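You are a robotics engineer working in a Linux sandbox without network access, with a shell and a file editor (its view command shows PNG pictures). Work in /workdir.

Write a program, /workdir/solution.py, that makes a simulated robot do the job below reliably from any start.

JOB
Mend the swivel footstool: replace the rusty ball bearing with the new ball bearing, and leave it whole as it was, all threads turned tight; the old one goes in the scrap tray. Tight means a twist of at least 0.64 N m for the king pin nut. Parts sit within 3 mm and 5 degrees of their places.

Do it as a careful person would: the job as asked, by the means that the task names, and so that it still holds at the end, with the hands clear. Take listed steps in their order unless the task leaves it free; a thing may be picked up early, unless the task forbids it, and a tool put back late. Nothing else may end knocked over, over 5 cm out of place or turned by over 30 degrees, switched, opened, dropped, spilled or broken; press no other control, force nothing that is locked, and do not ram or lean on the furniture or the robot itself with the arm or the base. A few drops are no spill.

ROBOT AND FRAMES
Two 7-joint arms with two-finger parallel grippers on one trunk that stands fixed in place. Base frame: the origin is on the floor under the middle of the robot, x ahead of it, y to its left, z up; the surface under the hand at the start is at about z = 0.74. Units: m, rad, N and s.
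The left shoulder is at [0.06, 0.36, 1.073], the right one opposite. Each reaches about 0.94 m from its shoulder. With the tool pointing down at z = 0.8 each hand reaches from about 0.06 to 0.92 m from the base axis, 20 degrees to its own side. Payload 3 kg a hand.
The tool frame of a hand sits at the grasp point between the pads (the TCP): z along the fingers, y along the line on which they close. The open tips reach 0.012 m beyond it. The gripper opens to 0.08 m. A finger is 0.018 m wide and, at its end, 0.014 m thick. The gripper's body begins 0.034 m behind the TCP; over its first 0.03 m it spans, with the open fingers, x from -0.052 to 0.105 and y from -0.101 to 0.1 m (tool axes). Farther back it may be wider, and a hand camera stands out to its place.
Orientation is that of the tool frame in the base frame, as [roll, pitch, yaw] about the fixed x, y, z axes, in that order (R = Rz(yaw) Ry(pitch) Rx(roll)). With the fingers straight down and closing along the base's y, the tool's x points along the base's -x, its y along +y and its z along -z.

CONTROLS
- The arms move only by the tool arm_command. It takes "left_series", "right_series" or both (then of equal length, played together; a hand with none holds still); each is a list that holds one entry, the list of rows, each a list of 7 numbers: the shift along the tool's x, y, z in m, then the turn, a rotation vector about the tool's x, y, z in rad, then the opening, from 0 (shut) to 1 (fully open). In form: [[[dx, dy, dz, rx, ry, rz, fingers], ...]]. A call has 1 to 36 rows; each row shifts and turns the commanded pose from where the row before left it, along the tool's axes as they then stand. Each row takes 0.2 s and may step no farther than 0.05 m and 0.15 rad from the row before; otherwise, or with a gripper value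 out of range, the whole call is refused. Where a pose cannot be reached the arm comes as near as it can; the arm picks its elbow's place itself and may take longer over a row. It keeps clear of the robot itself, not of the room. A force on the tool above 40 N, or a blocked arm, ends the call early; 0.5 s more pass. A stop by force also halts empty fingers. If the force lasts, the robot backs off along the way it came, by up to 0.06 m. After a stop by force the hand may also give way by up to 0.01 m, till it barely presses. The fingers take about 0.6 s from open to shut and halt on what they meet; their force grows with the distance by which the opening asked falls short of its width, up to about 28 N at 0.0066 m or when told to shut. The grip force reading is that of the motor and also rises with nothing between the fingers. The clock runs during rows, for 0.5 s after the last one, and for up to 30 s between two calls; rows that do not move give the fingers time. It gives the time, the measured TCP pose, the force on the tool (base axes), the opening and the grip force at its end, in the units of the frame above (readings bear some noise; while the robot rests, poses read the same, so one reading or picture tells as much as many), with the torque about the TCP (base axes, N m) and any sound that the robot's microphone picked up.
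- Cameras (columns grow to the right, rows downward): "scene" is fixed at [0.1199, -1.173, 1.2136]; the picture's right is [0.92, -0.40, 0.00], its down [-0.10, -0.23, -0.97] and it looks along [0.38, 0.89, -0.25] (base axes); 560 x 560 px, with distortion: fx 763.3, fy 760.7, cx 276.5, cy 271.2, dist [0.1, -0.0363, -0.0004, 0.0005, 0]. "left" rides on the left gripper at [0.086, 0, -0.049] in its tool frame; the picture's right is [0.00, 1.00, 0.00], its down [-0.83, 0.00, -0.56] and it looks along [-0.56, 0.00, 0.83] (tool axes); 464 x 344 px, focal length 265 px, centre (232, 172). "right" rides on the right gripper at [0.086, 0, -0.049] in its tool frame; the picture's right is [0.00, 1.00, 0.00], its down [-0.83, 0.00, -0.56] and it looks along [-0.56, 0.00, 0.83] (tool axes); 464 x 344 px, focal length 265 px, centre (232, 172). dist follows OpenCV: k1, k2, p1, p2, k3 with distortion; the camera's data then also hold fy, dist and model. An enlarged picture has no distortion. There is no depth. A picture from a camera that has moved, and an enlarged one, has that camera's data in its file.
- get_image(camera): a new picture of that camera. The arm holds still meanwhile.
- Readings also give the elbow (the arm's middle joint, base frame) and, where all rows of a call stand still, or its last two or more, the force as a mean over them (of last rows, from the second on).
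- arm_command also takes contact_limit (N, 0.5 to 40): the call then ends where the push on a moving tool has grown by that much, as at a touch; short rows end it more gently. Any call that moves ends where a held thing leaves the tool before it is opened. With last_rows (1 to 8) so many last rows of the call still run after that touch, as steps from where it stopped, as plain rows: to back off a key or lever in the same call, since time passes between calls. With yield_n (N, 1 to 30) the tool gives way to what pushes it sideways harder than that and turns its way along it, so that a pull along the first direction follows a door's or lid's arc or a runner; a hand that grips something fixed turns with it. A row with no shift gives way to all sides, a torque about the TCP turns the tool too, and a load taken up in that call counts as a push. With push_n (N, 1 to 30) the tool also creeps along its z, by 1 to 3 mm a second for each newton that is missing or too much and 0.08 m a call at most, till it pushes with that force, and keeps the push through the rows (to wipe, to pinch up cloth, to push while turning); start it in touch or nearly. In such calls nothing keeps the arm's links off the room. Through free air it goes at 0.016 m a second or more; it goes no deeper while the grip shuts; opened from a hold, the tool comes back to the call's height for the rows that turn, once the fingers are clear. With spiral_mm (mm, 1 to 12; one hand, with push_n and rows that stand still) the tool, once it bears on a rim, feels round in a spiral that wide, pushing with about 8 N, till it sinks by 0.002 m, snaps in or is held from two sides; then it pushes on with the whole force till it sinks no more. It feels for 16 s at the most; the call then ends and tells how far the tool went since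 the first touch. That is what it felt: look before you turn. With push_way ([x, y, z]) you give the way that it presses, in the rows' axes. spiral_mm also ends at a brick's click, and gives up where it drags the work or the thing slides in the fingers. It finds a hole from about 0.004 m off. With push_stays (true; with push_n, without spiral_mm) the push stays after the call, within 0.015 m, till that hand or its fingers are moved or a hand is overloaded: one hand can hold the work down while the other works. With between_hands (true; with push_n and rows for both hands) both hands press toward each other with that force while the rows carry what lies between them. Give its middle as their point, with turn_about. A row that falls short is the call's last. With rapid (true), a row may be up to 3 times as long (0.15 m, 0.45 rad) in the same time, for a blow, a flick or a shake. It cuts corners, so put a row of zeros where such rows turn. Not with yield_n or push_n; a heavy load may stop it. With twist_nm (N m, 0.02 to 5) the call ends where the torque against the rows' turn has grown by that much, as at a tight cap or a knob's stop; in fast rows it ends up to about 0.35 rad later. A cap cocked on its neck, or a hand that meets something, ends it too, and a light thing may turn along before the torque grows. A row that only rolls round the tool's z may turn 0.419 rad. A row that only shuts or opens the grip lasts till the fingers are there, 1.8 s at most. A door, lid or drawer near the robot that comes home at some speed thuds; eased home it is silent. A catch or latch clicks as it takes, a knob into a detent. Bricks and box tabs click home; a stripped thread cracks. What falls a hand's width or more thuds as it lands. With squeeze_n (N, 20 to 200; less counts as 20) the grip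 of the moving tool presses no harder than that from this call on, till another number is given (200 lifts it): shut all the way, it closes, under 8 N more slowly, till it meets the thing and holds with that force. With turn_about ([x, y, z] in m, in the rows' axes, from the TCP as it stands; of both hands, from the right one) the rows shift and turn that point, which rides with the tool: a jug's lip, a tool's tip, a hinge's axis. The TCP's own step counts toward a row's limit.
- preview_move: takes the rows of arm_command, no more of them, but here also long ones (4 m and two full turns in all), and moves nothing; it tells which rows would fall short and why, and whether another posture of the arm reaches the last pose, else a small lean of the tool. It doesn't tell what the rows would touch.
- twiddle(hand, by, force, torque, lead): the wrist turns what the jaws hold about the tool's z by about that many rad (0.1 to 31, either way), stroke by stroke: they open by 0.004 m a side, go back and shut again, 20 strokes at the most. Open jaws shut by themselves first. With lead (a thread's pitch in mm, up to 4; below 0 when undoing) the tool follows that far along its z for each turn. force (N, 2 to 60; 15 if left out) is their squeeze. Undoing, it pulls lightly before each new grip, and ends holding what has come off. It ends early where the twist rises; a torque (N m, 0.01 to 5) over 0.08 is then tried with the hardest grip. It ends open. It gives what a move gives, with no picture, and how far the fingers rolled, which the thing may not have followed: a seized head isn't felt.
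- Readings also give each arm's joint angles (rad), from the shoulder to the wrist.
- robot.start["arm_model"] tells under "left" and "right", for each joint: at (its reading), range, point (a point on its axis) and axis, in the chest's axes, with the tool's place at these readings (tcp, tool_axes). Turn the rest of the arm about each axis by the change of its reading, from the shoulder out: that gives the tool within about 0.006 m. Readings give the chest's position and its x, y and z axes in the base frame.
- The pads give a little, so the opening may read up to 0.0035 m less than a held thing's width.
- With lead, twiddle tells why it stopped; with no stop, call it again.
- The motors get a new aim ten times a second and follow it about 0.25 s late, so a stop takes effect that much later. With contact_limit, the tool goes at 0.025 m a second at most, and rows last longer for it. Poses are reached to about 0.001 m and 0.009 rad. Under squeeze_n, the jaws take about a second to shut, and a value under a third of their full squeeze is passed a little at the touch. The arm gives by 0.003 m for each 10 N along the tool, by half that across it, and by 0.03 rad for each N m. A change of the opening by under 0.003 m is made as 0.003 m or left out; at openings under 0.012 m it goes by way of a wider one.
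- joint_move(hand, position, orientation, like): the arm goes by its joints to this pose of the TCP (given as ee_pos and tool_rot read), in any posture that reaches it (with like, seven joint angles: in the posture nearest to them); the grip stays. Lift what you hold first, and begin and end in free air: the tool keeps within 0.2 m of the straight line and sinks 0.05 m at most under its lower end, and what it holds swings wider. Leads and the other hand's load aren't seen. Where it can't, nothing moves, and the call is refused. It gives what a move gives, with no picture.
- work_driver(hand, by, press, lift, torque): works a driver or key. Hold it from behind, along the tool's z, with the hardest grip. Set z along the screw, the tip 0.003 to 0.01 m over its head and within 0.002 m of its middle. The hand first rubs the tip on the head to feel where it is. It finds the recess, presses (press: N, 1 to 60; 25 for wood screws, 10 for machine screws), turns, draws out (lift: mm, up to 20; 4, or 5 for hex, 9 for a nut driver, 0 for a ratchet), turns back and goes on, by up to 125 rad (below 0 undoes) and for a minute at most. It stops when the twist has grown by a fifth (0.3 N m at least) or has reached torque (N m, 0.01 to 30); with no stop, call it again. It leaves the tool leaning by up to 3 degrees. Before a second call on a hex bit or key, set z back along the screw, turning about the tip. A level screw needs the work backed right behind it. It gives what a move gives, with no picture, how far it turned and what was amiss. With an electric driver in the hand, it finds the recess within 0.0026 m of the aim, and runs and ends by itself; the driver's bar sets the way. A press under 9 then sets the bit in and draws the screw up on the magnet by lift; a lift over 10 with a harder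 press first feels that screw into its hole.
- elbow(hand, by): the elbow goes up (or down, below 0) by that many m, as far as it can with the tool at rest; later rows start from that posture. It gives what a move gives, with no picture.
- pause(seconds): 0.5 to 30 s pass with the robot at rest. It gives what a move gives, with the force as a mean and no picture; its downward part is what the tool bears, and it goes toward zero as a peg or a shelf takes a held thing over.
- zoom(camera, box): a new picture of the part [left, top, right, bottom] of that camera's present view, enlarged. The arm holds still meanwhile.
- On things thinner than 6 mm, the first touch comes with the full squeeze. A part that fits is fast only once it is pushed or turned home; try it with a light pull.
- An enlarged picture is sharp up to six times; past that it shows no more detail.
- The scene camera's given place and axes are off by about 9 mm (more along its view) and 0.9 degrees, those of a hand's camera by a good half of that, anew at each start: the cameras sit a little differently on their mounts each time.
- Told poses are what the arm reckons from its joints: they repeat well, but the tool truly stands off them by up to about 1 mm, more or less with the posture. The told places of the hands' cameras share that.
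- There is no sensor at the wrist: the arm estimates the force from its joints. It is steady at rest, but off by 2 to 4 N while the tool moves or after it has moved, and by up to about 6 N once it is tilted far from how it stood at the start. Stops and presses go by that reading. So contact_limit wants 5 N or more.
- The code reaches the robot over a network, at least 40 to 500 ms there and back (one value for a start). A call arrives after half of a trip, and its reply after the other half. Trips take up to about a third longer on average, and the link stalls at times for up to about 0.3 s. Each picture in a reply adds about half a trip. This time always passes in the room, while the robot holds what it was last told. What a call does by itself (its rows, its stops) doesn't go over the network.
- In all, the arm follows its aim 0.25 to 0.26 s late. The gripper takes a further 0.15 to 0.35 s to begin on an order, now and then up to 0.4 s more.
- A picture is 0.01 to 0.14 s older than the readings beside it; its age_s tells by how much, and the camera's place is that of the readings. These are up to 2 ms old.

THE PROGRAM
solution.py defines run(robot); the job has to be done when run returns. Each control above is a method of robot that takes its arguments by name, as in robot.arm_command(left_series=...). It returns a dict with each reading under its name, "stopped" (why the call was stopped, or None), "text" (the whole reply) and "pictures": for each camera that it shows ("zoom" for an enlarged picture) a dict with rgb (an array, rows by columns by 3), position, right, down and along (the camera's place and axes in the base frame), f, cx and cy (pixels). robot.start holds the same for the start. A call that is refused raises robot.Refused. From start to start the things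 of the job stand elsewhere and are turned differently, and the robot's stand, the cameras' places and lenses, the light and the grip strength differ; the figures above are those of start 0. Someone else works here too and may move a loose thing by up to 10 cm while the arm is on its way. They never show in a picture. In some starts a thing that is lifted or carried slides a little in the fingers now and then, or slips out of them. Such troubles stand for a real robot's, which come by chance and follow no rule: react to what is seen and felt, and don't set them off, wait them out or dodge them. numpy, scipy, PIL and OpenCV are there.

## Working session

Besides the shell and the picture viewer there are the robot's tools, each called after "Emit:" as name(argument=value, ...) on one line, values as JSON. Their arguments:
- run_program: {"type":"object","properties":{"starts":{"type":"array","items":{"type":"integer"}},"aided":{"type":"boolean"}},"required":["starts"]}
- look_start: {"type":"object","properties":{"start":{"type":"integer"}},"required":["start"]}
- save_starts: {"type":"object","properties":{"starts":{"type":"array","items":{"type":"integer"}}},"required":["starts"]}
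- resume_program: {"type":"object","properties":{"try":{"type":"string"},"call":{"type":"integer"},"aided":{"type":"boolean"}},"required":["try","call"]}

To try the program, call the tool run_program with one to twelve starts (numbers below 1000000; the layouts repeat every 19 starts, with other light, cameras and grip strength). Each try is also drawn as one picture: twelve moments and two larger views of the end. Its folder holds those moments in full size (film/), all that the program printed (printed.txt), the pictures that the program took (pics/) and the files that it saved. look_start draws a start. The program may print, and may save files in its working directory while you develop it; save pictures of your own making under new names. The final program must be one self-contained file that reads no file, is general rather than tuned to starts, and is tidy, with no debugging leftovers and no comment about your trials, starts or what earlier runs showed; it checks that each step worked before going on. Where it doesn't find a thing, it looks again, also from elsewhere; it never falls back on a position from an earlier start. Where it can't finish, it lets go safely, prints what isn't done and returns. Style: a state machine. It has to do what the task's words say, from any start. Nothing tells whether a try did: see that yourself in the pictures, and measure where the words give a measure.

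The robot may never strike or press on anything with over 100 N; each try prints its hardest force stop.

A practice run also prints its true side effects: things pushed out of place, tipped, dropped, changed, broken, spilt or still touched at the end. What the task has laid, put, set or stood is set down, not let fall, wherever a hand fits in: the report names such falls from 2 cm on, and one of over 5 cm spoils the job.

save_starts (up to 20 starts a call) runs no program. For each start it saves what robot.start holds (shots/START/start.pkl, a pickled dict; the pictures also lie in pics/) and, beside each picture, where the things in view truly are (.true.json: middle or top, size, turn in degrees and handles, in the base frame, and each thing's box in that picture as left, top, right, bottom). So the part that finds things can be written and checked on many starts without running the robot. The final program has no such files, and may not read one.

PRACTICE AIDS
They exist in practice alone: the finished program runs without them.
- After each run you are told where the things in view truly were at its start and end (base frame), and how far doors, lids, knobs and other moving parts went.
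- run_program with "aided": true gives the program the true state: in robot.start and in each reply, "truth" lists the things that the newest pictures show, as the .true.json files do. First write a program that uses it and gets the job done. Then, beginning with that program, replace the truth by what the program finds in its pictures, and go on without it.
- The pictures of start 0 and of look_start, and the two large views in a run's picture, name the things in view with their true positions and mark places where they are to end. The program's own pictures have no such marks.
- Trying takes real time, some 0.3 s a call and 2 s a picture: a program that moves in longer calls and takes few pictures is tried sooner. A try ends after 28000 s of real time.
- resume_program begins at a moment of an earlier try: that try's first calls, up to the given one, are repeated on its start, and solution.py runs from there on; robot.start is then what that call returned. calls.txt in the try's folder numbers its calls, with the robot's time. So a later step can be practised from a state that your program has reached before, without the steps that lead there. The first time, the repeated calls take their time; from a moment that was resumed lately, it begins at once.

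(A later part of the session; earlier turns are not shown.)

```bash
cd /workdir; cat src/p4*.py src/p5*.py
```

```text
# ---------------------------------------------------------------- the table

TABLE = 0.74


def tint(colours):
    """Colour without brightness: log red and log blue over green."""
    logs = np.log(np.asarray(colours, np.float32) + 8.0)
    return logs[..., ::2] - logs[..., 1:2]


class TableMap:
    """Where the table has been seen to be bare, and where only low things lie on it."""

    CELL = 0.005

    def __init__(self):
        x, y = np.meshgrid(np.arange(0.1, 1.2, self.CELL), np.arange(-0.7, 0.9, self.CELL), indexing="ij")
        self.points = np.dstack([x, y, np.full_like(x, TABLE)])
        self.bare, self.low = np.zeros((2, *x.shape), bool)

    def add(self, view):
        """Marks the large even patch that has the colour most common in this view."""
        pixels = view.project(self.points)
        seen = view.in_sight(pixels)
        colours = cv2.medianBlur(view.sample(pixels, cv2.medianBlur(view.image, 5)), 3)
        tints = tint(colours)
        counts, reds, blues = np.histogram2d(*tints[seen].T, bins=40, range=[[-1, 1], [-1, 1]])
        counts = cv2.GaussianBlur(counts, (0, 0), 1.0) * (blues[None, :-1] > reds[:-1, None] + 0.08)
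        red, blue = np.unravel_index(counts.argmax(), counts.shape)
        alike = np.linalg.norm(tints - [reds[red] + 0.025, blues[blue] + 0.025], axis=2) < 0.19
        logs = np.log(colours + 8.0)
        contrast = cv2.morphologyEx(logs, cv2.MORPH_GRADIENT, np.ones((3, 3))).max(2)
        _, patches = cv2.connectedComponents((seen & alike & (contrast < 0.12)).astype(np.uint8), connectivity=4)
        sizes = np.bincount(patches[patches > 0], minlength=2)
        patch = (patches == sizes.argmax()) & (patches > 0)
        self.bare |= cv2.morphologyEx(patch.astype(np.uint8), cv2.MORPH_CLOSE, np.ones((5, 5))) > 0

    def within(self, centre, radius):
        return np.linalg.norm(self.points[..., :2] - centre[:2], axis=2) < radius

    def under(self, thing, margin=0.0):
        return np.any([self.within(transform(thing.place, (x, 0, 0)), radius + margin)
                       for x, radius in thing.footprint], axis=0)

    def clearance(self, free):
        """A function that gives the distance from points to the nearest cell that is not free."""
        distances = cv2.distanceTransform(free.astype(np.uint8), cv2.DIST_L2, 5) * self.CELL

        def at(points):
            cells = np.round((np.asarray(points)[..., :2] - self.points[0, 0, :2]) / self.CELL).astype(int)
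            cells = np.clip(cells, 0, np.array(free.shape) - 1)
            return distances[cells[..., 0], cells[..., 1]]
        return at


# ---------------------------------------------------------------- finding and handling

PIN_TOP = 0.884
TIPS = 0.012
HAND_RADIUS = 0.115
HAND_OUTLINE = [(x, side * y, 0) for side in (-1, 1)
                for x, y in ((0.052, 0.03), (0.032, 0.1), (-0.032, 0.1), (-0.105, 0.03))]
SURE = 0.55

# How far a pose may stray from the expected one: along x, y, z, and about them.
UPRIGHT = [0.01, 0.01, 0.0001, 0.001, 0.001, 0.1]
LYING = [0.01, 0.01, 0.0015, 0.01, 0.01, 0.1]
ROUGHLY = [0.01, 0.01, 0.008, 0.02, 0.02, 0.1]
IN_HAND = [0.005, 0.001, 0.003, 0.01, 0.1, 0.03]


class Stuck(Exception):
    """The job cannot go on."""


class Bench:
    """The two arms, the things on the table, and the ways to find and move them."""

    def __init__(self, robot):
        self.robot = robot
        self.arms = []
        self.left, self.right = Arm(robot, "left", self.arms), Arm(robot, "right", self.arms)
        self.table = TableMap()
        self.stool = None
        self.lookouts = [(arm, pose(x, y, 1.08, 0, radians(pitch))) for arm, x, y, pitch in (
            (self.right, 0.48, -0.16, 34), (self.right, 0.68, -0.14, 26),
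            (self.left, 0.48, 0.36, 34), (self.left, 0.68, 0.28, 26))]

        self.seat = Thing("seat", SEAT, 0.046, 0.002, 2 * pi, [(0, 0.12)], seated=0.025, detail=SLOTS,
                          grips=[pose(z=-0.008, yaw=yaw) for yaw in (0, pi)], width=0.030, standoff=0.11)
        self.nut = Thing("nut", NUT, 0.0082, 0.0004, pi / 3, [(0, 0.04)], seated=0.0,
                         grips=[pose(z=0.005, yaw=pi / 6)], width=0.017, standoff=0.045)
        self.cross = Thing("cross", CROSS, 0.008, 0.0012, pi / 2, [(0, 0.095)], seated=-0.009, standoff=0.1,
                           grips=[pose(z=0.005, yaw=(k + 0.5) * pi / 2) for k in range(4)], width=0.052)
        self.ring = Thing("ring", RING, 0.009, 0.0007, 0, [(0, 0.057)], seated=-0.017,
                          grips=[pose(z=0.0042)], width=0.056)
        self.rusty, self.new = (Thing(name, BEARING, 0.009, 0.0007, 0, [(0, 0.054)], seated=-0.027,
                                      grips=[pose(z=0.0042)], width=0.050)
                                for name in ("rusty bearing", "new bearing"))
        self.spanner = Thing("spanner", SPANNER, 0.0064, 0.0015, 2 * pi,
                             [(0, 0.035), (-0.066, 0.045), (-0.13, 0.035), (-0.18, 0.03)], detail=JAW,
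                             grips=[pose(-0.066, -0.0023, 0.007, pi)], width=0.018, standoff=0.1)
        self.tray = Thing("tray", TRAY, 0.025, 0.0015, pi, [(0, 0.085)])
        self.pin = Thing("king pin", PIN, 0.0, 0.0003, 0, [(0, 0.12)], seated=0.0)
        self.base = Thing("base", FEET, 0.03, 0.002, pi / 2, [(0, 0.14)])
        self.things = [self.seat, self.nut, self.cross, self.ring, self.rusty, self.new, self.spanner, self.tray,
                       self.pin]

    # ---- getting about

    def other(self, arm):
        return self.right if arm is self.left else self.left

    def travel(self, arm, goal):
        """Goes up, across above everything on the table, and down to the goal."""
        height = max(goal[2, 3], 0.965 if self.seat.on_stool or arm.load is self.seat else 0.935)
        if distance(arm.aim, goal) > 0.03 or np.linalg.norm(to_twist(inverse(arm.aim) @ goal)[3:]) > 0.3:
            if arm.aim[2, 3] < height - 0.005:
                arm.go(raised(arm.aim, height - arm.aim[2, 3]))
            arm.go(raised(goal, height - goal[2, 3]))
            arm.aim = arm.pose
        if np.linalg.norm(to_twist(inverse(arm.aim) @ goal)) > 0.005 or (not arm.load and
                                                                         abs(arm.width - arm.opening) > 0.004):
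            arm.go(goal)
            arm.aim = arm.pose

    def park(self, arm):
        rest = pose(0.36, math.copysign(0.45, arm.shoulder[1]), 1.06)
        if distance(arm.aim, rest) > 0.02:
            self.travel(arm, rest)

    def use(self, arm, goal):
        """Brings an arm to the goal, with the other one out of its way."""
        self.park(self.other(arm))
        self.travel(arm, goal)

    def over(self, arm, point, height, roll=0.0):
        """The hand's pose straight over a point, with its wrist rolled this far from the middle."""
        return pose(*point[:2], point[2] + height, bearing_to(arm.shoulder, point) + roll)

    # ---- room on the table

    def lying(self, but=None):
        return [thing for thing in self.things if thing.place is not None and not thing.on_stool and thing is not but]

    def headroom(self, but=None):
        """The distance from points to whatever may stand tall enough to meet a lowered hand."""
        low = self.table.bare | self.table.low
        low &= ~self.table.within(self.stool[:3, 3], 0.115 if self.seat.on_stool else 0.09)
        if self.seat in self.lying(but):
            low &= ~self.table.under(self.seat)
        return self.table.clearance(low)

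    def easiest(self, arm, hands, thing=None):
        """The index of the hand pose that is in reach and has most room; None if none is in reach."""
        headroom = self.headroom(thing)
        costs = {}
        for index, hand in enumerate(hands):
            if arm.reaches(hand) and arm.reaches(raised(hand, max(0.0, 0.965 - hand[2, 3])), 0.71):
                room = headroom(transform(hand, HAND_OUTLINE)).min() if hand[2, 3] < TABLE + 0.08 else 1.0
                costs[index] = 40 * max(0.0, 0.04 - room) + 0.1 * abs(arm.roll(hand)) + 3 * tilt_of(hand)
        return min(costs, key=costs.get, default=None)

    def free_spot(self, thing, holder, taker):
        """A bare place on the table where one arm can lay the thing and another, or it, can take it up."""
        free = self.table.bare & ~self.table.within(self.stool[:3, 3], 0.15)
        for other in self.lying(thing):
            free &= ~self.table.under(other)
        space, headroom = self.table.clearance(free), self.headroom(thing)
        wish = self.stool[:2, 3] + [-0.05, 0.3] if holder is taker is self.left else np.array([0.46, 0.0])
        points = self.table.points[::3, ::3].reshape(-1, 3)
        points = points[(headroom(points) > HAND_RADIUS + 0.015) & (space(points) > 0.04)]
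        for point in points[np.argsort(np.linalg.norm(points[:, :2] - wish, axis=1))]:
            for roll in sorted(np.arange(-pi, pi, pi / 6), key=abs):
                laid = self.over(holder, point, 0.0, roll) @ holder.held
                place = pose(*laid[:2, 3], TABLE + thing.height, yaw_of(laid))
                if (all(space(transform(place, (x, 0, 0))) > radius + 0.01 for x, radius in thing.footprint)
                        and holder.reaches(place @ inverse(holder.held), 0.68, 0.3)
                        and any(taker.reaches(turned @ grip, 0.68, 0.5)
                                for turned in thing.alike(place) for grip in thing.grips)):
                    return place
        raise Stuck(f"there is no free place for the {thing.name}")

    # ---- looking

    def sight(self, arm, thing, guess, reach=0.01, span=0.08, spread=LYING, shape=None, heights=(0.0,), least=SURE):
        """Looks for the thing close to a guess, from where the hand is now."""
        shape = shape or thing.shape
        view = arm.look(surroundings(shape, guess, reach))
        cell = max(thing.cell, view.pixel_size(guess[:3, 3]))
        guesses = [guess @ pose(z=height, yaw=turn) for turn in thing.turns(cell, span) for height in heights]
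        found = locate(view, shape, guesses, reach, cell, spread)
        log("sight", arm.side, thing.name, fmt(found.place), "q%.2f" % found.quality, "off", np.round(1000 * (found.place - guess)[:3, 3], 1), DBG.true(thing.name))  #dbg
        return found if found.quality >= least and self.has_its_colour(thing, found) else None

    def has_its_colour(self, thing, found):
        """Tells the round parts apart: the old bearing is brown, the new one golden, the ring grey."""
        if thing not in (self.ring, self.rusty, self.new):
            return True
        view = found.edges.view
        face, around = (tint(view.sample(view.project(transform(found.place, arc(radius, 24)[0]))))
                        for radius in (22.5e-3, 0.045))
        red, blue = np.median(face, axis=0) - np.median(around, axis=0)
        brown = red > max(0.25, -0.8 * blue)
        log("tint", thing.name, "%.2f %.2f" % (red, blue))  #dbg
        return brown if thing is self.rusty else not brown and (blue < -0.12 if thing is self.new else blue > -0.4)

    def confirm(self, arm, thing):
        """Makes sure that the thing is still where it was, and notes its exact place."""
        found = self.sight(arm, thing, thing.place, 0.015)
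        if not found:
            thing.place, thing.last_seen = None, thing.place
            raise Setback(f"the {thing.name} is not where it was")
        thing.place = pose(*found.place[:3, 3], yaw_of(found.place if thing.period else thing.place))

    def scan(self, arm, thing):
        """Searches the camera's whole view for the thing, in enlarged tiles if it is small."""
        top = PIN_TOP + thing.seated if thing.on_stool else TABLE + thing.height
        width, height = arm.camera.size
        boxes = [None] if thing.cell > 0.0005 else [
            [int(value / 4) for value in (i * width, j * height, (i + 2) * width, (j + 2) * height)]
            for i in range(3) for j in range(3)]
        candidates = []
        for box in boxes:
            view = arm.look_into(box)
            eye = view.pose()
            ray = eye[:3, :3] @ [*((arm.camera.size / 2 - view.centre) / view.focal), 1]
            middle = eye[:3, 3] + ray * (top - eye[2, 3]) / ray[2]
            cell = 2.5 * thing.cell
            reach = 0.55 * width * view.pixel_size(middle)
            candidates += match(view, thing.shape, [pose(*middle, turn) for turn in thing.turns(cell)], reach, cell)
        tried = []
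        for score, guess in sorted(candidates, key=lambda candidate: -candidate[0]):
            if score < 0.3 or len(tried) == 4:
                break
            if not any(distance(guess, earlier) < 0.012 for earlier in tried):
                tried.append(guess)
                found = self.sight(arm, thing, guess, 0.012, 0.1, ROUGHLY)
                if found:
                    thing.place = pose(*found.place[:2, 3], top, yaw_of(found.place))
                    self.table.low |= self.table.under(thing, 0.09 if thing.on_stool else 0.01)
                    return True
        return False

    def search_stands(self, thing):
        """Places to search from: first round where the thing was last seen, then all over the table."""
        if thing.last_seen is not None:
            room = self.table.clearance(self.table.bare | self.table.low)
            for shift in ((0, 0), (-0.14, 0), (0, 0.2), (0, -0.2), (0.14, 0)):
                target = np.r_[thing.last_seen[:2, 3] + shift, 1.03]
                arm = min(self.arms, key=lambda arm: np.linalg.norm(target - arm.shoulder) + 0.2 * bool(arm.load))
                for point in np.linspace(target, (0.5, 0.1, 1.03), 10):
                    stand = self.over(arm, point, 0.0) @ pose(pitch=radians(24))
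                    if room(point) > HAND_RADIUS and arm.reaches(stand):
                        yield arm, stand
                        break
        for shift in ((0, 0), (-0.03, 0.1), (-0.03, -0.1)):
            yield from ((arm, pose(*shift) @ lookout) for arm, lookout in self.lookouts)

    def search(self, thing):
        """Searches for a thing whose place is not known."""
        for arm, stand in self.search_stands(thing):
            if not arm.load:
                arm.opening = arm.FULL_OPENING
            self.use(arm, stand)
            if self.scan(arm, thing):
                return
        raise Stuck(f"the {thing.name} is nowhere to be seen")

    def calibrate(self, arm, thing, shape, stands, height_spread):
        """Finds how the camera sits on the hand, from views of one thing taken from all round it."""
        camera, edge_sets, place = arm.camera, [], thing.place
        spread = [0.05, 0.05, height_spread, 0.003, 0.003, 0.2]
        reach, heights = (0.004, (0.0,)) if camera.calibrated else (0.02, (-0.007, 0.0, 0.007))
        for roll, back, height in stands:
            middle = transform(place, shape.points.mean(0) * [1, 1, 0])
            hand = self.over(arm, middle, height, radians(roll)) @ pose(back)
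            if arm.reaches(hand):
                arm.go(hand) if edge_sets else self.use(arm, hand)
                found = self.sight(arm, thing, place, reach, 0.04, ROUGHLY, shape, heights)
                if found:
                    edge_sets.append(found.edges)
                    for softness in (30, 8, 2):
                        place = solve(edge_sets, place, thing.place, spread, softness, camera)
        if len(edge_sets) >= 4:
            edge_sets = [find_edges(edges.view, shape, place, thing.cell) for edges in edge_sets]
            place = solve(edge_sets, place, thing.place, spread, 1.0, camera)
        log("calibrated", arm.side, camera.mount * 1000, fmt(place), [round(float(e.quality), 2) for e in edge_sets])  #dbg
        if len(edge_sets) < 4 or np.median([edges.quality for edges in edge_sets]) < 0.35:
            camera.mount = camera.expected_mount
            thing.place, thing.last_seen = None, thing.place
            raise Setback(f"the views of the {thing.name} do not agree")
        camera.calibrated, camera.expected_mount = True, camera.mount
        camera.mount_spread = np.array([0.001] * 3 + [0.004] * 3)
        thing.place = level(place)

    def check_grip(self, arm):
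        """Measures how the thing sits in the fingers, since it may have slid; tells whether it was seen."""
        thing = arm.load
        shape = carried(thing.detail, arm.held)
        view = arm.look(surroundings(shape, arm.pose, 0.006))
        cell = min(thing.cell, 0.0007)
        for drops, pitches in (((0.0,), (0,)), ((0.002, 0.0, -0.002, -0.004, -0.006), range(-24, 25, 4))):
            guesses = [view.hand @ pose(z=drop, pitch=radians(pitch)) for drop in drops for pitch in pitches]
            found = locate(view, shape, guesses, 0.007, cell, IN_HAND, 1 if len(guesses) == 1 else 8)
            if found.quality > 0.8:
                break
        slide = inverse(view.hand) @ found.place
        log("grip", thing.name, fmt(slide @ arm.held), "q%.2f" % found.quality, "slide", np.round(1000 * slide[:3, 3], 1), "%.1f°" % math.degrees(to_twist(slide)[4]), "w", arm.width, DBG.true(thing.name))  #dbg
        if found.quality < 0.4:
            return False
        arm.held = slide @ arm.held
        if thing is not self.spanner:
            arm.midline = float(np.clip(arm.held[1, 3], -0.003, 0.003))
        return True

    # ---- taking and laying down

    def plan_grip(self, arm, thing, goals=None, leans=(0,)):
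        """The thing's pose and the grip on it with which the arm takes it best, and reaches the goals."""
        options = []
        for lean in leans:
            for grip in thing.grips:
                grip = grip @ pose(pitch=-radians(lean))
                if all(arm.reaches(goal @ grip) for goal in goals or ()):
                    options += [(place, grip) for place in thing.alike(thing.place)]
        best = self.easiest(arm, [place @ grip for place, grip in options], thing)
        return None if best is None else options[best]

    def take(self, arm, thing, place, grip):
        """Looks at the thing once more from right above, and grips it."""
        arm.opening = min(thing.width + 0.018, arm.FULL_OPENING)
        self.use(arm, raised(place @ grip, thing.standoff))
        thing.place = place
        self.confirm(arm, thing)
        hand = arm.gripping(thing.place, grip)
        arm.settle(raised(hand, 0.025 if thing is self.seat else thing.height + 0.005), 0.0007)
        self.lower_fingers(arm, thing, hand)
        held = inverse(arm.pose) @ thing.place
        arm.set_fingers(0.0)
        log("closed on", thing.name, arm.width, arm.squeeze, fmt(held), arm.force)  #dbg
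        if not -0.004 < arm.width - thing.width < 0.005:
            arm.set_fingers(thing.width + 0.018)
            arm.go(raised(arm.aim, 0.04))
            raise Setback(f"the fingers missed the {thing.name}")
        arm.load, arm.held, arm.taken = thing, held, held
        if thing.home is None:
            thing.home = thing.place

    def lower_fingers(self, arm, thing, hand):
        """Lowers the open fingers round the thing; over the table they feel for it and stop just short."""
        bottom = hand[2, 3] - (0.0 if thing.on_stool or thing is self.seat else 0.006)
        for _ in range(2):
            touched = arm.feel_to(bottom)
            if not touched or arm.pose[2, 3] < hand[2, 3] + 0.002:
                log("lowered", touched, "%.1f" % (1000 * (arm.pose[2, 3] - hand[2, 3])))  #dbg
                if touched:
                    arm.go(raised(arm.pose, 0.0012))
                return
        arm.go(raised(arm.aim, 0.04))
        raise Setback(f"the fingers came down on top of the {thing.name}")

    def lift(self, arm):
        """Draws the thing just gripped straight up, off the table or the king pin."""
        thing = arm.load
        top = arm.pose[2, 3] + 0.025 + (max(0.0, thing.height - thing.seated) if thing.on_stool else 0.0)
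        for _ in range(4):
            if not arm.feel_to(top, 15.0, 0.004):
                thing.place, thing.on_stool = None, False
                return
        arm.go(raised(thing.place @ inverse(arm.held), 0.001), 0.002)
        self.release(arm)
        raise Setback(f"the {thing.name} does not come away")

    def release(self, arm):
        """Opens the fingers and draws the hand up to where it sees the thing."""
        thing, arm.load = arm.load, None
        thing.place = level(arm.pose @ arm.held)
        arm.set_fingers(thing.width + 0.012)
        arm.go(raised(arm.aim, 0.02), 0.007)
        arm.go(raised(arm.aim, thing.standoff - 0.02))

    def set_down(self, arm, place):
        """Lays the thing in hand at the place, lowering it until it is borne."""
        thing = arm.load
        self.use(arm, raised(place @ inverse(arm.held), 0.04))
        self.check_grip(arm)
        hand = place @ inverse(arm.held)
        arm.go(raised(hand, 0.012))
        for _ in range(3):
            touched = arm.feel_to(hand[2, 3] - 0.012)
            if not touched or arm.pose[2, 3] < hand[2, 3] + 0.004:
                break
        log("set down", thing.name, touched, "%.1f" % (1000 * (arm.pose[2, 3] - hand[2, 3])), fmt(place))  #dbg
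        if not touched or arm.pose[2, 3] > hand[2, 3] + 0.005:
            self.table.bare &= ~self.table.within(place[:3, 3], 0.06)
            arm.go(raised(hand, 0.04))
            raise Setback(f"the {thing.name} finds no rest there")
        self.release(arm)
        thing.place[2, 3] = place[2, 3]
        self.confirm(arm, thing)

    def put_aside(self, arm, taker=None):
        self.set_down(arm, self.free_spot(arm.load, arm, taker or arm))

    def carrier(self, thing, places):
        """An arm that can lay the thing at one of the places, and the first such place."""
        for arm in sorted(self.arms, key=lambda arm: arm.load is not thing):
            grips = [inverse(arm.held)] if arm.load is thing else thing.grips
            for place in places:
                if any(arm.reaches(place @ grip) and arm.reaches(raised(place @ grip, 0.2)) for grip in grips):
                    return arm, place
        raise Stuck(f"the place for the {thing.name} is out of reach")

    def fetch(self, arm, thing, goals=None, lift=True):
        """Gets the thing into this hand; from out of its reach it comes by way of a nearer spot."""
        for _ in range(10):
            holder = next((holder for holder in self.arms if holder.load is thing), None)
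            if holder is arm and tilt_of(arm.taken) < radians(3) and all(
                    arm.reaches(goal @ inverse(arm.held), 0.71, 0.05) for goal in goals or ()):
                return
            if holder:
                self.put_aside(holder, arm)
            elif arm.load:
                self.put_aside(arm)
            elif thing.place is None:
                self.search(thing)
            else:
                taker, place, grip = self.plan_taking(arm, thing, goals)
                if not taker.camera.calibrated:
                    self.calibrate(taker, thing, thing.shape, [(0, -0.02, 0.26), (-50, 0.0, 0.2), (30, 0.0, 0.2),
                                   (90, 0.02, 0.2), (150, 0.04, 0.2), (60, 0.0, 0.27)], 0.0005)
                    continue
                self.take(taker, thing, place, grip)
                if lift:
                    self.lift(taker)
        raise Setback(f"the {thing.name} has not come to hand")

    def plan_taking(self, arm, thing, goals):
        """Which hand takes the thing up and how: this one if it can, upright rather than leaning."""
        for taker, its_goals, leans in ((arm, goals, (0,)), (self.other(arm), None, (0,)),
                                        (arm, None, (0, 10, 18)), (self.other(arm), None, (10, 18))):
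            plan = self.plan_grip(taker, thing, its_goals, leans)
            if plan:
                return taker, *plan
        raise Stuck(f"the {thing.name} is out of reach")
```

```bash
cd /workdir; sed -n 1,330p src/p6*.py
```

```text
# ---------------------------------------------------------------- the job

PITCH = 0.0015
PRESS_RADIUS = 0.08
TRAY_FLOOR = 0.004
TIGHT = 1.05


class Job(Bench):
    """The states of the job. Each does its step, checks it and names the next one."""

    def __init__(self, robot):
        super().__init__(robot)
        self.interrupted = None
        self.setbacks = 0
        self.seat_yaw = self.seat_on_base = None
        self.nut_tight = False

    # ---- the stool

    def over_pin(self, height, roll=0.0):
        return self.over(self.left, self.stool[:3, 3], height, roll)

    def seat_of(self, thing, yaw=0.0):
        """The pose of a part in its place on the stool."""
        return pose(*self.stool[:2, 3], self.stool[2, 3] + thing.seated, yaw)

    def is_seated(self, thing):
        return thing.on_stool and abs(thing.place[2, 3] - self.seat_of(thing)[2, 3]) < 0.0022

    def follow_stool(self, axis):
        """Notes where the king pin, with all that is on it, now stands."""
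        self.stool[:2, 3] = axis[:2, 3]
        for thing in self.things:
            if thing.on_stool and thing.place is not None:
                thing.place[:2, 3] = axis[:2, 3]

    def sight_axis(self, thing, height=0.0, spread=UPRIGHT, heights=(0.0,)):
        """Finds the king pin, or the nut at about this height on it, from where the left hand is."""
        guess = raised(self.seat_of(thing), height)
        for reach in (0.004, 0.02):
            found = self.sight(self.left, thing, guess, reach, None, spread, None, heights)
            if found:
                thing.place = level(found.place)
                self.follow_stool(thing.place)
                return thing.place
        thing.place, thing.last_seen = None, guess
        raise Setback(f"the {thing.name} is not where it was")

    def sight_cross(self):
        arm, cross = self.left, self.cross
        self.use(arm, self.over_pin(0.1))
        guess = self.seat_of(cross, yaw_of(cross.place))
        found = self.sight(arm, cross, guess, 0.006, 0.1) or self.sight(arm, cross, guess, 0.03, pi / 4)
        if not found:
            cross.place, cross.last_seen = None, guess
            raise Setback("the cross is not where it was")
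        cross.place = level(found.place)

    def base_yaw(self):
        """How the base's feet are turned, taken within an eighth of a turn of how the seat stood."""
        arm = self.left
        guess = pose(*self.stool[:2, 3], TABLE + self.base.height, self.seat_yaw)
        for roll in (0.0, -1.0):
            self.use(arm, self.over_pin(0.15, roll) @ pose(-0.04))
            found = self.sight(arm, self.base, guess, 0.004, pi / 4, least=0.3)
            if found:
                return yaw_of(found.place)
        raise Setback("the base's feet are not to be seen")

    def working_yaw(self):
        """The swivel's turn at which an arm of the cross points at the right shoulder."""
        return self.seat_yaw + wrap(bearing_to(self.stool[:3, 3], self.right.shoulder) - self.seat_yaw, pi / 2)

    # ---- states: taking stock

    def survey(self):
        """Maps the table and finds the stool, the spanner, the new bearing and the tray."""
        self.seat.on_stool = True
        for arm, lookout in self.lookouts:
            self.use(arm, lookout)
            for opening in (0.0, arm.FULL_OPENING):
                arm.set_fingers(opening)
                self.table.add(arm.look())
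            if lookout[0, 3] > 0.6:
                for thing in [self.seat] if arm is self.left else [self.spanner, self.new, self.tray]:
                    if thing.place is None:
                        self.scan(arm, thing)
        for thing in (self.seat, self.new, self.spanner, self.tray):
            if thing.place is None:
                self.search(thing)
        return self.study_seat

    def study_seat(self):
        """Tells the seat's two ends apart by the corners of its slots, and calibrates the left camera on them."""
        seat, arm = self.seat, self.left
        self.use(arm, self.over(arm, seat.place[:3, 3], 0.17) @ pose(-0.02))
        view = arm.look(surroundings(SLOTS, seat.place, 0.02))
        fits = [locate(view, SLOTS, [seat.place @ pose(z=height, yaw=way + turn) for turn in (-0.08, 0, 0.08)
                                     for height in (-0.006, 0.006)], 0.02, 0.0012, ROUGHLY) for way in (0, pi)]
        log("seat ways", [(fmt(f.place), round(float(f.quality), 2)) for f in fits])  #dbg
        best = max(fits, key=lambda fit: fit.quality)
        if best.quality < SURE:
            seat.place, seat.last_seen = None, seat.place
            raise Setback("the seat is not where it was")
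        seat.place = pose(*best.place[:2, 3], seat.place[2, 3], yaw_of(best.place))
        self.calibrate(arm, seat, SLOTS, [(0, -0.02, 0.17), (-70, 0.0, 0.08), (-150, 0.0, 0.08),
                                          (-100, -0.02, 0.17), (20, 0.0, 0.08), (95, 0.0, 0.08)], 0.0005)
        self.stool = raised(seat.place, -seat.seated)
        self.seat_yaw = yaw_of(seat.place)
        return self.lift_seat

    # ---- states: taking the stool apart

    def lift_seat(self):
        """Swivels the seat so that the cross will be at hand, lifts it off and lays it aside."""
        seat, arm = self.seat, self.left
        if seat.on_stool and not arm.load:
            swivelled = self.seat_of(seat, self.working_yaw())
            self.fetch(arm, seat, [swivelled], lift=False)
            arm.go(swivelled @ inverse(self.seat_of(seat, yaw_of(seat.place))) @ arm.aim)
            seat.place = level(arm.pose @ arm.held)
        if seat.on_stool:
            self.lift(arm)
        if arm.load:
            self.put_aside(arm)
        for thing in (self.nut, self.cross, self.ring, self.rusty, self.pin):
            thing.on_stool, thing.place = True, self.seat_of(thing, self.working_yaw())
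        return self.study_nut

    def study_nut(self):
        """Feels the height of the nut, and refines the camera's mount on its sharp edges."""
        arm, nut = self.left, self.nut
        self.seat_on_base = self.seat_yaw - self.base_yaw()
        arm.opening = 0.006
        self.use(arm, self.over_pin(0.05))
        self.sight_axis(nut, 0.0, LYING, (-0.002, 0.0, 0.002))
        arm.go(self.over_pin(TIPS + 0.008))
        touched = arm.feel((0, 0, -0.016), 6.0, 0.0015)
        felt = arm.pose[2, 3] - TIPS
        log("nut felt at", felt, "seen at", nut.place[2, 3])  #dbg
        arm.go(self.over_pin(0.05))
        if not touched or abs(felt - nut.place[2, 3]) > 0.004:
            raise Setback("the nut is not felt where it is seen")
        nut.place[2, 3] = felt
        arm.opening = 0.05
        self.calibrate(arm, nut, NUT, [(0, 0.0, 0.03), (-90, 0.0, 0.03), (-180, 0.0, 0.03), (-150, 0.055, 0.03),
                                       (-60, 0.0, 0.13), (30, 0.055, 0.03), (90, 0.0, 0.03)], 0.0001)
        self.stool[2, 3] = nut.place[2, 3]
        self.follow_stool(nut.place)
        return self.loosen_nut

    def loosen_nut(self):
        """Works the spanner until the nut turns freely."""
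        twists = self.work_spanner(radians(45), 3.0)
        if np.mean(twists[-2:]) > 0.35:
            self.count_setback("the nut is still tight", 0.3)
            return self.loosen_nut
        return self.unscrew_nut

    def unscrew_nut(self):
        """Spins the loosened nut off with the fingers and lays it aside."""
        arm, nut = self.left, self.nut
        if arm.load is self.spanner:
            self.put_aside(arm)
        if nut.on_stool and not arm.load:
            before = self.fingers_round_nut(0.003)
            self.twiddle(-8.0 if before < 0.001 else -16.0)
            if arm.squeeze < 5 or abs(arm.width - nut.width) > 0.004:
                arm.go(raised(arm.aim, 0.02), 0.005)
                if self.nut_height(before + 0.002) > before + 0.001:
                    return self.unscrew_nut
                self.count_setback("the nut does not follow the fingers")
                return self.loosen_nut if before < 0.001 else self.unscrew_nut
            arm.load, arm.opening = nut, 0.0
            arm.held = arm.taken = pose(y=arm.midline) @ inverse(nut.grips[0])
        if nut.on_stool:
            self.lift(arm)
        if arm.load:
            self.put_aside(arm)
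        return self.strip_pin

    def strip_pin(self):
        """Takes the cross, the ring and the rusty bearing off the king pin, one at a time."""
        arm = self.left
        if not arm.load:
            thing = next((thing for thing in (self.cross, self.ring, self.rusty) if thing.on_stool), None)
            if thing is None:
                return self.scrap_bearing
            self.fetch(arm, thing)
        if arm.load is self.rusty:
            return self.scrap_bearing
        self.put_aside(arm)
        return self.strip_pin

    def tray_places(self):
        """Places on the tray's floor, turned so that the fingers open along its length."""
        floor = raised(self.tray.place, TRAY_FLOOR + self.rusty.height - self.tray.height)
        return [floor @ pose(yaw=way + turn) for turn in (0, -0.3, 0.3) for way in (-pi / 2, pi / 2)]

    def is_scrapped(self):
        rusty, tray = self.rusty, self.tray
        return (rusty.place is not None and tray.place is not None and not rusty.on_stool
                and (np.abs(inverse(tray.place) @ rusty.place)[:2, 3] < (0.036, 0.026)).all())

    def scrap_bearing(self):
        """Lays the rusty bearing in the scrap tray."""
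        if self.is_scrapped():
            return self.stack_pin
        arm, place = self.carrier(self.rusty, self.tray_places())
        self.fetch(arm, self.rusty)
        self.use(arm, raised(place @ inverse(arm.held), 0.13))
        self.confirm(arm, self.tray)
        self.set_down(*self.carrier(self.rusty, self.tray_places()))
        return self.scrap_bearing

    # ---- states: putting it together

    def stack_pin(self):
        """Puts the new bearing, the ring and the cross on the king pin, one at a time."""
        arm = self.left
        thing = next((thing for thing in (self.new, self.ring, self.cross) if not self.is_seated(thing)), None)
        if thing is None:
            return self.start_nut
        if thing is self.cross:
            yaw = yaw_of(thing.home)
            self.fetch(arm, thing, [self.seat_of(thing, yaw)])
        else:
            self.fetch(arm, thing)
            yaw = yaw_of(self.over_pin(0.0) @ arm.held)
        self.line_up(yaw)
        self.lower_into_place(self.seat_of(thing, yaw), thing.height - thing.seated)
        self.release(arm)
        thing.on_stool = True
        self.confirm(arm, thing)
        if not self.is_seated(thing):
            raise Setback(f"the {thing.name} does not sit in its place")
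        return self.stack_pin

    def line_up(self, yaw):
        """Brings the part in hand over the king pin, and looks at both."""
        arm = self.left
        self.use(arm, pose(*self.stool[:2, 3], self.stool[2, 3] + 0.06, yaw) @ inverse(arm.held))
        if not self.check_grip(arm) or tilt_of(arm.held) > radians(8):
            self.put_aside(arm)
            raise Setback("the part sits badly in the fingers")
        self.sight_axis(self.pin)

    def lower_into_place(self, place, depth):
        """Lowers the part in hand by this depth, over the king pin or into the cross's holes."""
        arm = self.left
        hand = place @ inverse(arm.held)
        arm.go(raised(hand, depth + 0.01))
        arm.settle(raised(hand, depth + 0.003))
        for attempt in range(5):
            if attempt in (2, 3):
                arm.play([arm.aim] * 2, push_n=8.0, spiral_mm=2.0 * attempt - 1)
                arm.aim = arm.pose
                log("spiral", fmt(arm.pose), DBG.reply["stopped"])  #dbg
            touched = arm.feel_to(hand[2, 3] - 0.007, 8.0)
            log("inserted", touched, np.round(1000 * (arm.pose - hand)[:3, 3], 1), arm.force)  #dbg
            if touched and arm.pose[2, 3] < hand[2, 3] + 0.0015:
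                return
        arm.go(raised(arm.aim, hand[2, 3] + depth + 0.01 - arm.pose[2, 3]), 0.004)
        raise Setback(f"the {arm.load.name} does not go into its place")

    def start_nut(self):
        """Sets the nut on the king pin and turns it until the thread holds it."""
        arm, nut = self.left, self.nut
        if nut.on_stool:
            return self.run_nut_down
        self.fetch(arm, nut)
        yaw = yaw_of(self.over_pin(0.0, radians(105)) @ arm.held)
        self.line_up(yaw)
        hand = raised(self.seat_of(nut, yaw), nut.height) @ inverse(arm.held)
        arm.go(raised(hand, 0.01))
        arm.settle(raised(hand, 0.003))
        touched = arm.feel_to(hand[2, 3] - 0.007)
        log("nut on pin", touched, np.round(1000 * (arm.pose - hand)[:3, 3], 1), arm.force)  #dbg
        arm.look_into([172, 254, 292, 344])  #dbg
        start = arm.aim @ arm.held
        for part in np.split(np.linspace(0, radians(300), 40), 5):
            arm.play([raised(start @ pose(yaw=-angle), -0.002 - PITCH * angle / (2 * pi)) @ inverse(arm.held)
                      for angle in part])
            log("turned", fmt(arm.pose @ arm.held), arm.force, arm.torque)  #dbg
        arm.look_into([172, 254, 292, 344])  #dbg
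        arm.go(raised(arm.pose, 0.0))
        before = arm.pose
        held = arm.feel((0, 0, 0.005), 6.0, 0.001)
        log("pull", held, fmt(before), fmt(arm.pose), arm.force)  #dbg
        if not held:
            arm.go(raised(arm.aim, 0.02))
            raise Setback("the thread has not taken the nut")
        self.release(arm)
        nut.on_stool = True
        return self.run_nut_down

    def run_nut_down(self):
        """Spins the nut down with the fingers until it sits."""
        arm, nut = self.left, self.nut
        before = self.fingers_round_nut(0.0)
        stopped = self.twiddle(min(16.0, 2 * pi * max(before, 0.0) / PITCH + 2.0), torque=0.15)
        arm.go(raised(arm.aim, 0.02), 0.005)
        after = self.nut_height(max(0.0, before - 0.003))
        if stopped and after < 0.001:
            return self.tighten_nut
        if after > before - 0.0005:
            self.count_setback("the nut does not go down")
        return self.run_nut_down

    def tighten_nut(self):
        """Works the spanner until the twist is well over what is asked."""
        twists = self.work_spanner(radians(-50), TIGHT)
        if twists[-1] < TIGHT:
            self.count_setback("the nut is not yet tight", 0.3)
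            return self.tighten_nut
        self.nut_tight = True
        return self.return_spanner

    def return_spanner(self):
        spanner = self.spanner
        if spanner.place is not None and distance(spanner.place, spanner.home) < 0.025 and abs(
                wrap(yaw_of(spanner.place) - yaw_of(spanner.home))) < radians(12):
            return self.fit_seat
        home = pose(*spanner.home[:2, 3], TABLE + spanner.height, yaw_of(spanner.home))
        arm, place = self.carrier(spanner, [home])
        self.fetch(arm, spanner, [place])
        self.set_down(arm, place)
        return self.return_spanner
```

```bash
cd /workdir; sed -n 330,620p src/p6*.py; cat dev/dbg.py; cat build.sh resume.sh last.sh dev/ed.py
```

```text
    def fit_seat(self):
        """Lowers the seat's pegs into the cross, and swivels it back to how it stood."""
        arm, seat = self.left, self.seat
        if self.is_seated(seat) and arm.load is None:
            return self.swivel_seat
        if arm.load is None and not seat.on_stool:
            self.seat_yaw = self.base_yaw() + self.seat_on_base
            self.sight_cross()
        yaw = self.seat_yaw + wrap(yaw_of(self.cross.place) - self.seat_yaw, pi / 2)
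        place = raised(self.cross.place, seat.seated - self.cross.seated)
        place = pose(*place[:2, 3], self.seat_of(seat)[2, 3], yaw)
        self.fetch(arm, seat, [place, self.seat_of(seat, self.seat_yaw)])
        self.use(arm, raised(place @ inverse(arm.held), 0.04))
        self.check_grip(arm)
        try:
            self.lower_into_place(place, 0.012)
        except Lost:
            raise
        except Setback:
            self.put_aside(arm)
            raise
        seat.place, seat.on_stool = level(arm.pose @ arm.held), True
        return self.swivel_seat

    def swivel_seat(self):
        arm, seat = self.left, self.seat
        turned = self.seat_of(seat, self.seat_yaw)
        if arm.load or abs(wrap(yaw_of(seat.place) - self.seat_yaw)) > radians(2.5):
            self.fetch(arm, seat, [turned], lift=False)
            turn = turned @ inverse(self.seat_of(seat, yaw_of(seat.place)))
            arm.go(turn @ arm.aim)
            self.release(arm)
            self.confirm(arm, seat)
            return self.fit_seat
        return self.finish

    def finish(self):
        for arm in self.arms:
            self.park(arm)
        print("The footstool is mended.")
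        return None

    # ---- the spanner

    def steadying_pose(self):
        """Where the right hand's fingertips rest on the cross."""
        arm, cross = self.right, self.cross.place
        toward = bearing_to(cross[:3, 3], arm.shoulder)
        way = toward + wrap(yaw_of(cross) - toward, pi / 2)
        point = transform(pose(*cross[:3, 3], way), (PRESS_RADIUS, 0, 0.015))
        hands = [self.over(arm, point, 0.0) @ pose(pitch=-radians(lean)) for lean in (38, 45, 52)]
        return next((hand for hand in hands if arm.stretch(hand) < 0.69), hands[-1])

    def spanner_hand(self, side, swing=0.0, back=0.0, up=0.0):
        """The hand's pose with the jaw on one of the nut's six sides, swung round it, drawn back or lifted."""
        jaw = self.nut.place @ pose(z=up, yaw=pi / 6 + side * pi / 3 + swing) @ pose(-back)
        return jaw @ pose(yaw=-JAW_TURN) @ pose(pitch=radians(1.5)) @ inverse(self.left.held)

    def plan_stroke(self, swing):
        """The side of the nut, and how much of the swing from it, that the left arm can work best."""
        arm, nut = self.left, self.nut.place[:3, 3]
        steadied = bearing_to(nut, self.right.shoulder)

        def possible(side, angle):
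            hands = [self.spanner_hand(side, angle, back) for back in (0.0, 0.024)]
            handle = wrap(bearing_to(nut, hands[0][:3, 3]) - steadied - pi)
            return -radians(65) < handle < radians(82) and all(arm.reaches(hand, 0.71, 0.06) for hand in hands)

        strokes = []
        for side in range(6):
            angles = np.linspace(0, swing, 21)
            count = next((k for k, angle in enumerate(angles) if not possible(side, angle)), len(angles))
            if count > 5:
                middle = self.spanner_hand(side, angles[count - 1] / 2)
                strokes.append((count, -abs(arm.roll(middle) - radians(60)), side, angles[count - 1]))
        if not strokes:
            raise Stuck("the spanner cannot be brought to the nut")
        return max(strokes)[2:]

    def sight_nut(self):
        return self.sight_axis(self.nut, self.nut.place[2, 3] - self.stool[2, 3], LYING)

    def ready_spanner(self, swing):
        """Brings the spanner's jaw over the nut; gives the side to work from and the swing that it allows."""
        arm = self.left
        if arm.load is None:
            self.sight_cross()
        self.fetch(arm, self.spanner)
        self.use(arm, self.spanner_hand(self.plan_stroke(swing)[0], up=0.03))
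        if not self.check_grip(arm) or tilt_of(arm.held) > radians(12):
            self.put_aside(arm)
            raise Setback("the spanner sits badly in the fingers")
        self.sight_nut()
        return self.plan_stroke(swing)

    def seat_jaw(self, side):
        """Slides the jaw onto the nut, weaving a little so that its tips find the flats."""
        arm = self.left
        self.travel(arm, self.spanner_hand(side, 0, 0.024, 0.015))
        self.check_grip(arm)
        arm.settle(self.spanner_hand(side, 0, 0.024, 0.004), 0.001)
        arm.settle(self.spanner_hand(side, 0, 0.022), 0.0005)
        ahead = (self.spanner_hand(side) - self.spanner_hand(side, 0, 1.0))[:3, 3]
        across = np.cross([0, 0, 1], ahead)

        def missing():
            return (self.spanner_hand(side) - arm.pose)[:3, 3] @ ahead

        for sway in (0.0012, 0.002, 0.0025):
            start, rest = arm.aim, missing() - 0.011
            arm.play([pose(*(ahead * rest * k / 20 + across * sway * math.sin(k * pi / 2))) @ start
                      for k in range(1, 21)], contact_limit=10.0)
            log("weave %.1f" % (1000 * missing()), arm.force)  #dbg
            if missing() < 0.0135:
                break
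            arm.settle(self.spanner_hand(side, 0, 0.021), 0.0005)
        for _ in range(2):
            if missing() > 0.0015:
                arm.feel(ahead * (missing() - 0.0003), 8.0)
        log("jaw in %.1f" % (1000 * missing()), arm.force)  #dbg

    def jaw_on_nut(self):
        """Tells whether the picture shows the nut well inside the jaw, and square with it."""
        arm = self.left
        if not self.check_grip(arm):
            return False
        jaw = inverse(self.sight_nut()) @ arm.pose @ arm.held @ pose(yaw=JAW_TURN)
        log("jaw offset", 1000 * jaw[:3, 3], "turn %.1f" % math.degrees(wrap(yaw_of(jaw) - pi / 6, pi / 3)))  #dbg
        return (np.linalg.norm(jaw[:2, 3]) < 0.0035 and abs(jaw[2, 3]) < 0.005
                and abs(wrap(yaw_of(jaw) - pi / 6, pi / 3)) < radians(8))

    def draw_jaw(self):
        arm = self.left
        jaw = level(arm.pose @ arm.held) @ pose(yaw=JAW_TURN)
        arm.go(pose(*(-0.008 * jaw[:3, 0])) @ raised(arm.aim, 0.002), 0.003)
        arm.go(raised(arm.aim, 0.03), 0.005)

    def steady_stool(self):
        """Presses on the cross with the right hand, so that the base does not turn with the spanner."""
        arm, hand = self.right, self.steadying_pose()
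        arm.opening = 0.005
        self.travel(arm, pose(*(-0.08 * level(hand)[:3, 0])) @ raised(hand, 0.07))
        arm.go(raised(hand, 0.008))
        for _ in range(2):
            touched = arm.feel_to(hand[2, 3] - 0.008)
            if arm.pose[2, 3] < hand[2, 3] + 0.003:
                break
        log("steady", touched, fmt(arm.pose), fmt(hand), arm.stretch(hand))  #dbg
        if not touched:
            raise Setback("the right hand missed the cross")
        arm.go(raised(arm.aim, -0.011), 0.002)

    def leave_stool(self):
        arm = self.right
        if distance(arm.pose, self.stool) < 0.2:
            arm.go(raised(arm.pose, 0.01), 0.004)
            arm.go(pose(*(-0.08 * level(arm.aim)[:3, 0])) @ raised(arm.aim, 0.06))

    def swing_spanner(self, swing, limit):
        """Swings the spanner round the nut, until its twist reaches the limit; gives the twists on the way."""
        arm, axis = self.left, pose(*self.nut.place[:3, 3])
        start = arm.aim
        arm.play([start] * 2)
        force, torque, twists, angle = arm.force, arm.torque, [], 0.0
        while angle < abs(swing) and (not twists or twists[-1] < limit):
            angle = min(abs(swing), angle + (0.03 if twists and twists[-1] > limit - 0.4 else 0.06))
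            if arm.play([axis @ pose(yaw=math.copysign(angle, swing)) @ inverse(axis) @ start]):
                break
            moment = arm.torque - torque + np.cross(arm.pose[:3, 3] - axis[:3, 3], arm.force - force)
            twists.append(-moment[2] * np.sign(swing))
        log("twists", np.array(twists), "to %.1f°" % math.degrees(angle), "right", self.right.force)  #dbg
        arm.go(axis @ pose(yaw=-math.copysign(0.04 * max(twists[-1:] + [0.3]), swing)) @ inverse(axis) @ arm.pose, 0.003)
        return twists

    def work_spanner(self, swing, limit):
        """One stroke of the spanner on the steadied stool; gives the twists on its way."""
        side, allowed = self.ready_spanner(swing)
        try:
            self.seat_jaw(side)
            if not self.jaw_on_nut():
                raise Setback("the jaw did not go onto the nut")
            self.steady_stool()
            twists = self.swing_spanner(allowed, limit)
            if not twists or not self.jaw_on_nut():
                raise Setback("the jaw came off the nut")
        finally:
            self.leave_stool()
            if self.left.load:
                self.draw_jaw()
        return twists

    # ---- the nut between the fingers

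    def twiddle(self, turn, **options):
        arm = self.left
        reply = self.robot.twiddle(hand=arm.side, by=turn, lead=math.copysign(PITCH * 1000, turn), force=20, **options)
        arm.take_reply(reply)
        arm.aim, arm.opening = arm.pose, arm.width
        log("twiddle", turn, fmt(arm.pose), arm.width, arm.squeeze, reply["stopped"], reply.get("fingers rolled"), reply.get("strokes"))  #dbg
        return reply["stopped"]

    def nut_height(self, expected):
        """Measures how far the nut stands over its seat on the king pin."""
        arm, nut = self.left, self.nut
        arm.opening = nut.width + 0.012
        self.use(arm, self.over_pin(0.045))
        return self.sight_axis(nut, expected, LYING, np.arange(-0.004, 0.0041, 0.002))[2, 3] - self.stool[2, 3]

    def fingers_round_nut(self, deeper):
        """Lowers the open fingers round the nut, deeper if there is room; gives its height over its seat."""
        arm, nut = self.left, self.nut
        height = self.nut_height(nut.place[2, 3] - self.stool[2, 3])
        hand = raised(arm.gripping(*self.plan_grip(arm, nut)), -np.clip(height, 0.0, deeper))
        arm.settle(raised(hand, 0.013))
        self.lower_fingers(arm, nut, hand)
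        return height

    # ---- states: when things go wrong

    def count_setback(self, reason, weight=1.0):
        log("SETBACK", reason)  #dbg
        self.setbacks += weight
        if self.setbacks > 12:
            raise Stuck(reason)

    def recover(self):
        """Takes empty hands clear, finds what has gone missing, and goes back to the interrupted state."""
        for arm in self.arms:
            if not arm.load and arm.pose[2, 3] < 0.93:
                arm.set_fingers(max(arm.opening, arm.width + 0.012))
                arm.go(raised(arm.aim, 0.03), 0.008)
        for thing in self.things:
            if thing.place is None and thing.last_seen is not None and all(arm.load is not thing for arm in self.arms):
                if not self.lies_on_stool(thing):
                    self.search(thing)
                    if thing.on_stool and self.stool is not None:
                        self.follow_stool(thing.place)
        return self.interrupted

    def lies_on_stool(self, thing):
        """Looks whether a part that went missing over the stool has come to rest on it."""
        if self.stool is None or thing.seated is None or distance(thing.last_seen, self.stool) > 0.05:
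            return False
        arm = self.left
        if not arm.load:
            arm.opening = arm.FULL_OPENING
        self.use(arm, self.over_pin(thing.seated + thing.standoff + 0.04))
        found = self.sight(arm, thing, self.seat_of(thing), 0.012, None, ROUGHLY, None, (0.0, 0.004, 0.008, 0.012))
        if found and distance(found.place, self.stool) < 0.015:
            thing.place, thing.on_stool = level(found.place), True
        return thing.place is not None

    def give_up(self, reason):
        """Lays down what is in hand, takes the hands clear and tells what is not done."""
        for arm in self.arms:
            for step in (self.put_aside, self.park):
                try:
                    if arm.load or step == self.park:
                        step(arm)
                except (Setback, Stuck, self.robot.Refused):
                    pass
        steps = {"the rusty bearing is not in the tray": self.is_scrapped(),
                 "the new bearing is not in the stool": self.new.on_stool,
                 "the nut is not tightened": self.nut_tight,
                 "the seat is not back on": self.nut_tight and self.seat.on_stool}
        print(f"Stopped, since {reason}. Not done:", "; ".join(text for text, done in steps.items() if not done))


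def run(robot):
    job = Job(robot)
    DBG.job = job  #dbg
    state = job.survey
    state = _resume(job, state)  #dbg
    try:
        while state:
            _state(job, state)  #dbg
            try:
                state = state()
            except (Setback, robot.Refused) as setback:
                job.count_setback(setback)
                if state != job.recover:
                    job.interrupted, state = state, job.recover
    except Stuck as reason:
        log("STUCK", reason)  #dbg
        job.give_up(reason)
np.set_printoptions(precision=2, suppress=True, linewidth=200)
import pickle as _pk, time as _tm
class _D:
    def __init__(s): s.reply={}; s.n=0; s.truth=[]; s.f=open('log.txt','w'); s.meta=[]; s.t0=_tm.time()
    def picture(s,reply,arm):
        s.n+=1; s.truth=reply.get('truth',[])
        p=[v for v in reply['pictures'].values()][0]
        s.meta.append(dict(n=s.n,side=arm.side,width=arm.width,mount=arm.camera.mount.copy(),on_hand=arm.camera.on_hand,position=np.array(p['position']),f=p['f'],truth=s.truth))
        _pk.dump(s.meta,open('meta.pkl','wb'))
    def true(s,name):
        return ' '.join('TRUE(%s %s° tilt %s)'%(' '.join('%.0f'%(1000*c) for c in t['centre']),t['yaw'],t['tilt']) for t in s.truth if t['name']==_NAMES.get(name) and 'centre' in t)
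_NAMES={'seat':'round wooden seat','nut':'king pin nut','cross':'seat cross','ring':'bearing ring','rusty bearing':'rusty ball bearing','new bearing':'new ball bearing','spanner':'spanner','tray':'scrap tray','base':'footstool base','king pin':'footstool base'}
DBG=_D()
def log(*a): print('%6.1f p%d'%(DBG.reply.get('time',0),DBG.n),*a,file=DBG.f,flush=True)
def fmt(T): return 'None' if T is None else '(%.1f %.1f %.1f|%.1f° t%.1f)'%(*(T[:3,3]*1000),math.degrees(yaw_of(T)),math.degrees(tilt_of(T)))
import faulthandler as _fh, traceback as _tb, resource as _rs
_fh.enable(DBG.f)
RESUME=None; STOP_AT=None; CALL0=0
_STATIC={'name','shape','height','cell','period','footprint','grips','width','standoff','seated','detail','robot','team','lookouts','things','arms','sweep'}
class _Proxy:
    def __init__(s,r): s._r=r; s.n=CALL0; s.start=r.start; s.Refused=r.Refused
    def __getattr__(s,k):
        f=getattr(s._r,k)
        def g(**kw):
            s.n+=1
            return f(**kw)
        return g
def _objs(job): return {**{'T'+t.name:t for t in job.things+[job.base]},**{'A'+a.side:a for a in job.arms},**{'C'+a.side:a.camera for a in job.arms},'table':job.table,'job':job}
def _state(job,state):
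    log('STATE',state.__name__,'call',job.robot.n,'real %.0f'%(_tm.time()-DBG.t0),'rss %d'%(_rs.getrusage(0).ru_maxrss/1000))
    objs=_objs(job); it=job.interrupted; job.interrupted=it and it.__name__; ids={id(o):k for k,o in objs.items()}
    class P(_pk.Pickler):
        def persistent_id(s,o): return ids.get(id(o))
    data={k:{a:v for a,v in o.__dict__.items() if (a not in _STATIC or (a=='width' and k[0]=='A')) and not (k=='table' and a=='points')} for k,o in objs.items()}
    with open('state_%d.pkl'%job.robot.n,'wb') as f: P(f).dump((state.__name__,data))
    job.interrupted=it
    if state.__name__==STOP_AT: raise _Done()
class _Done(Exception): pass
def _resume(job,state):
    if not RESUME: return state
    objs=_objs(job)
    class U(_pk.Unpickler):
        def persistent_load(s,k): return objs[k]
    name,data=U(open(RESUME,'rb')).load()
    for k,d in data.items(): objs[k].__dict__.update(d)
    job.interrupted=job.interrupted and getattr(job,job.interrupted)
    for a in job.arms: a.read(DBG.now)
    return getattr(job,name)
_run=run
def run(robot):
    robot=_Proxy(robot); DBG.now=robot.start
    if RESUME: robot.start=_pk.load(open(RESUME.rsplit('/',1)[0]+'/start.pkl','rb'))
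    _pk.dump({k:v for k,v in robot.start.items()},open('start.pkl','wb'))
    try: _run(robot)
    except _Done: pass
    except BaseException:
        log(_tb.format_exc()); raise
    log('END real %.0f'%(_tm.time()-DBG.t0))
#!/bin/bash
# ./build.sh [extra]  -> development build; ./build.sh final -> clean build
cd /workdir
if [ "$1" = final ]; then cat src/p[0-9]*.py | grep -v '#dbg$' > solution.py
else cat src/p[0-9]*.py dev/dbg.py $1 > solution.py; fi
python3 -m py_compile solution.py
#!/bin/bash
# ./resume.sh run call [stop_state] [extra]
cd /workdir
d=$(ls -d /workdir/runs/$1*); echo "RESUME='$d/state_$2.pkl'; CALL0=$2; STOP_AT='$3'" > /tmp/res.py
[ -n "$4" ] && cat $4 >> /tmp/res.py
./build.sh /tmp/res.py
#!/bin/bash
d=$(ls -d runs/* | tail -1); echo $d; f=$(find $d -name log.txt); [ -n "$f" ] && grep . $f | cut -c1-${W:-400} | sed 's/ q \[.*//' ; tail -1 $d/calls.txt
[ -n "$1" ] && python3 mont.py /tmp/a.png ${2:-3} $(ls $d/pics/*.png | tail -n $1)
true
def sub(f,a,b):
    f='/workdir/src/'+{'0':'p0_head.py','1':'p1_shapes.py','2':'p2_vision.py','3':'p3_arm.py','4':'p4_table.py','5':'p5_bench.py','6':'p6_job.py'}[str(f)]
    s=open(f).read(); assert s.count(a)==1,(f,s.count(a),a); open(f,'w').write(s.replace(a,b))
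```

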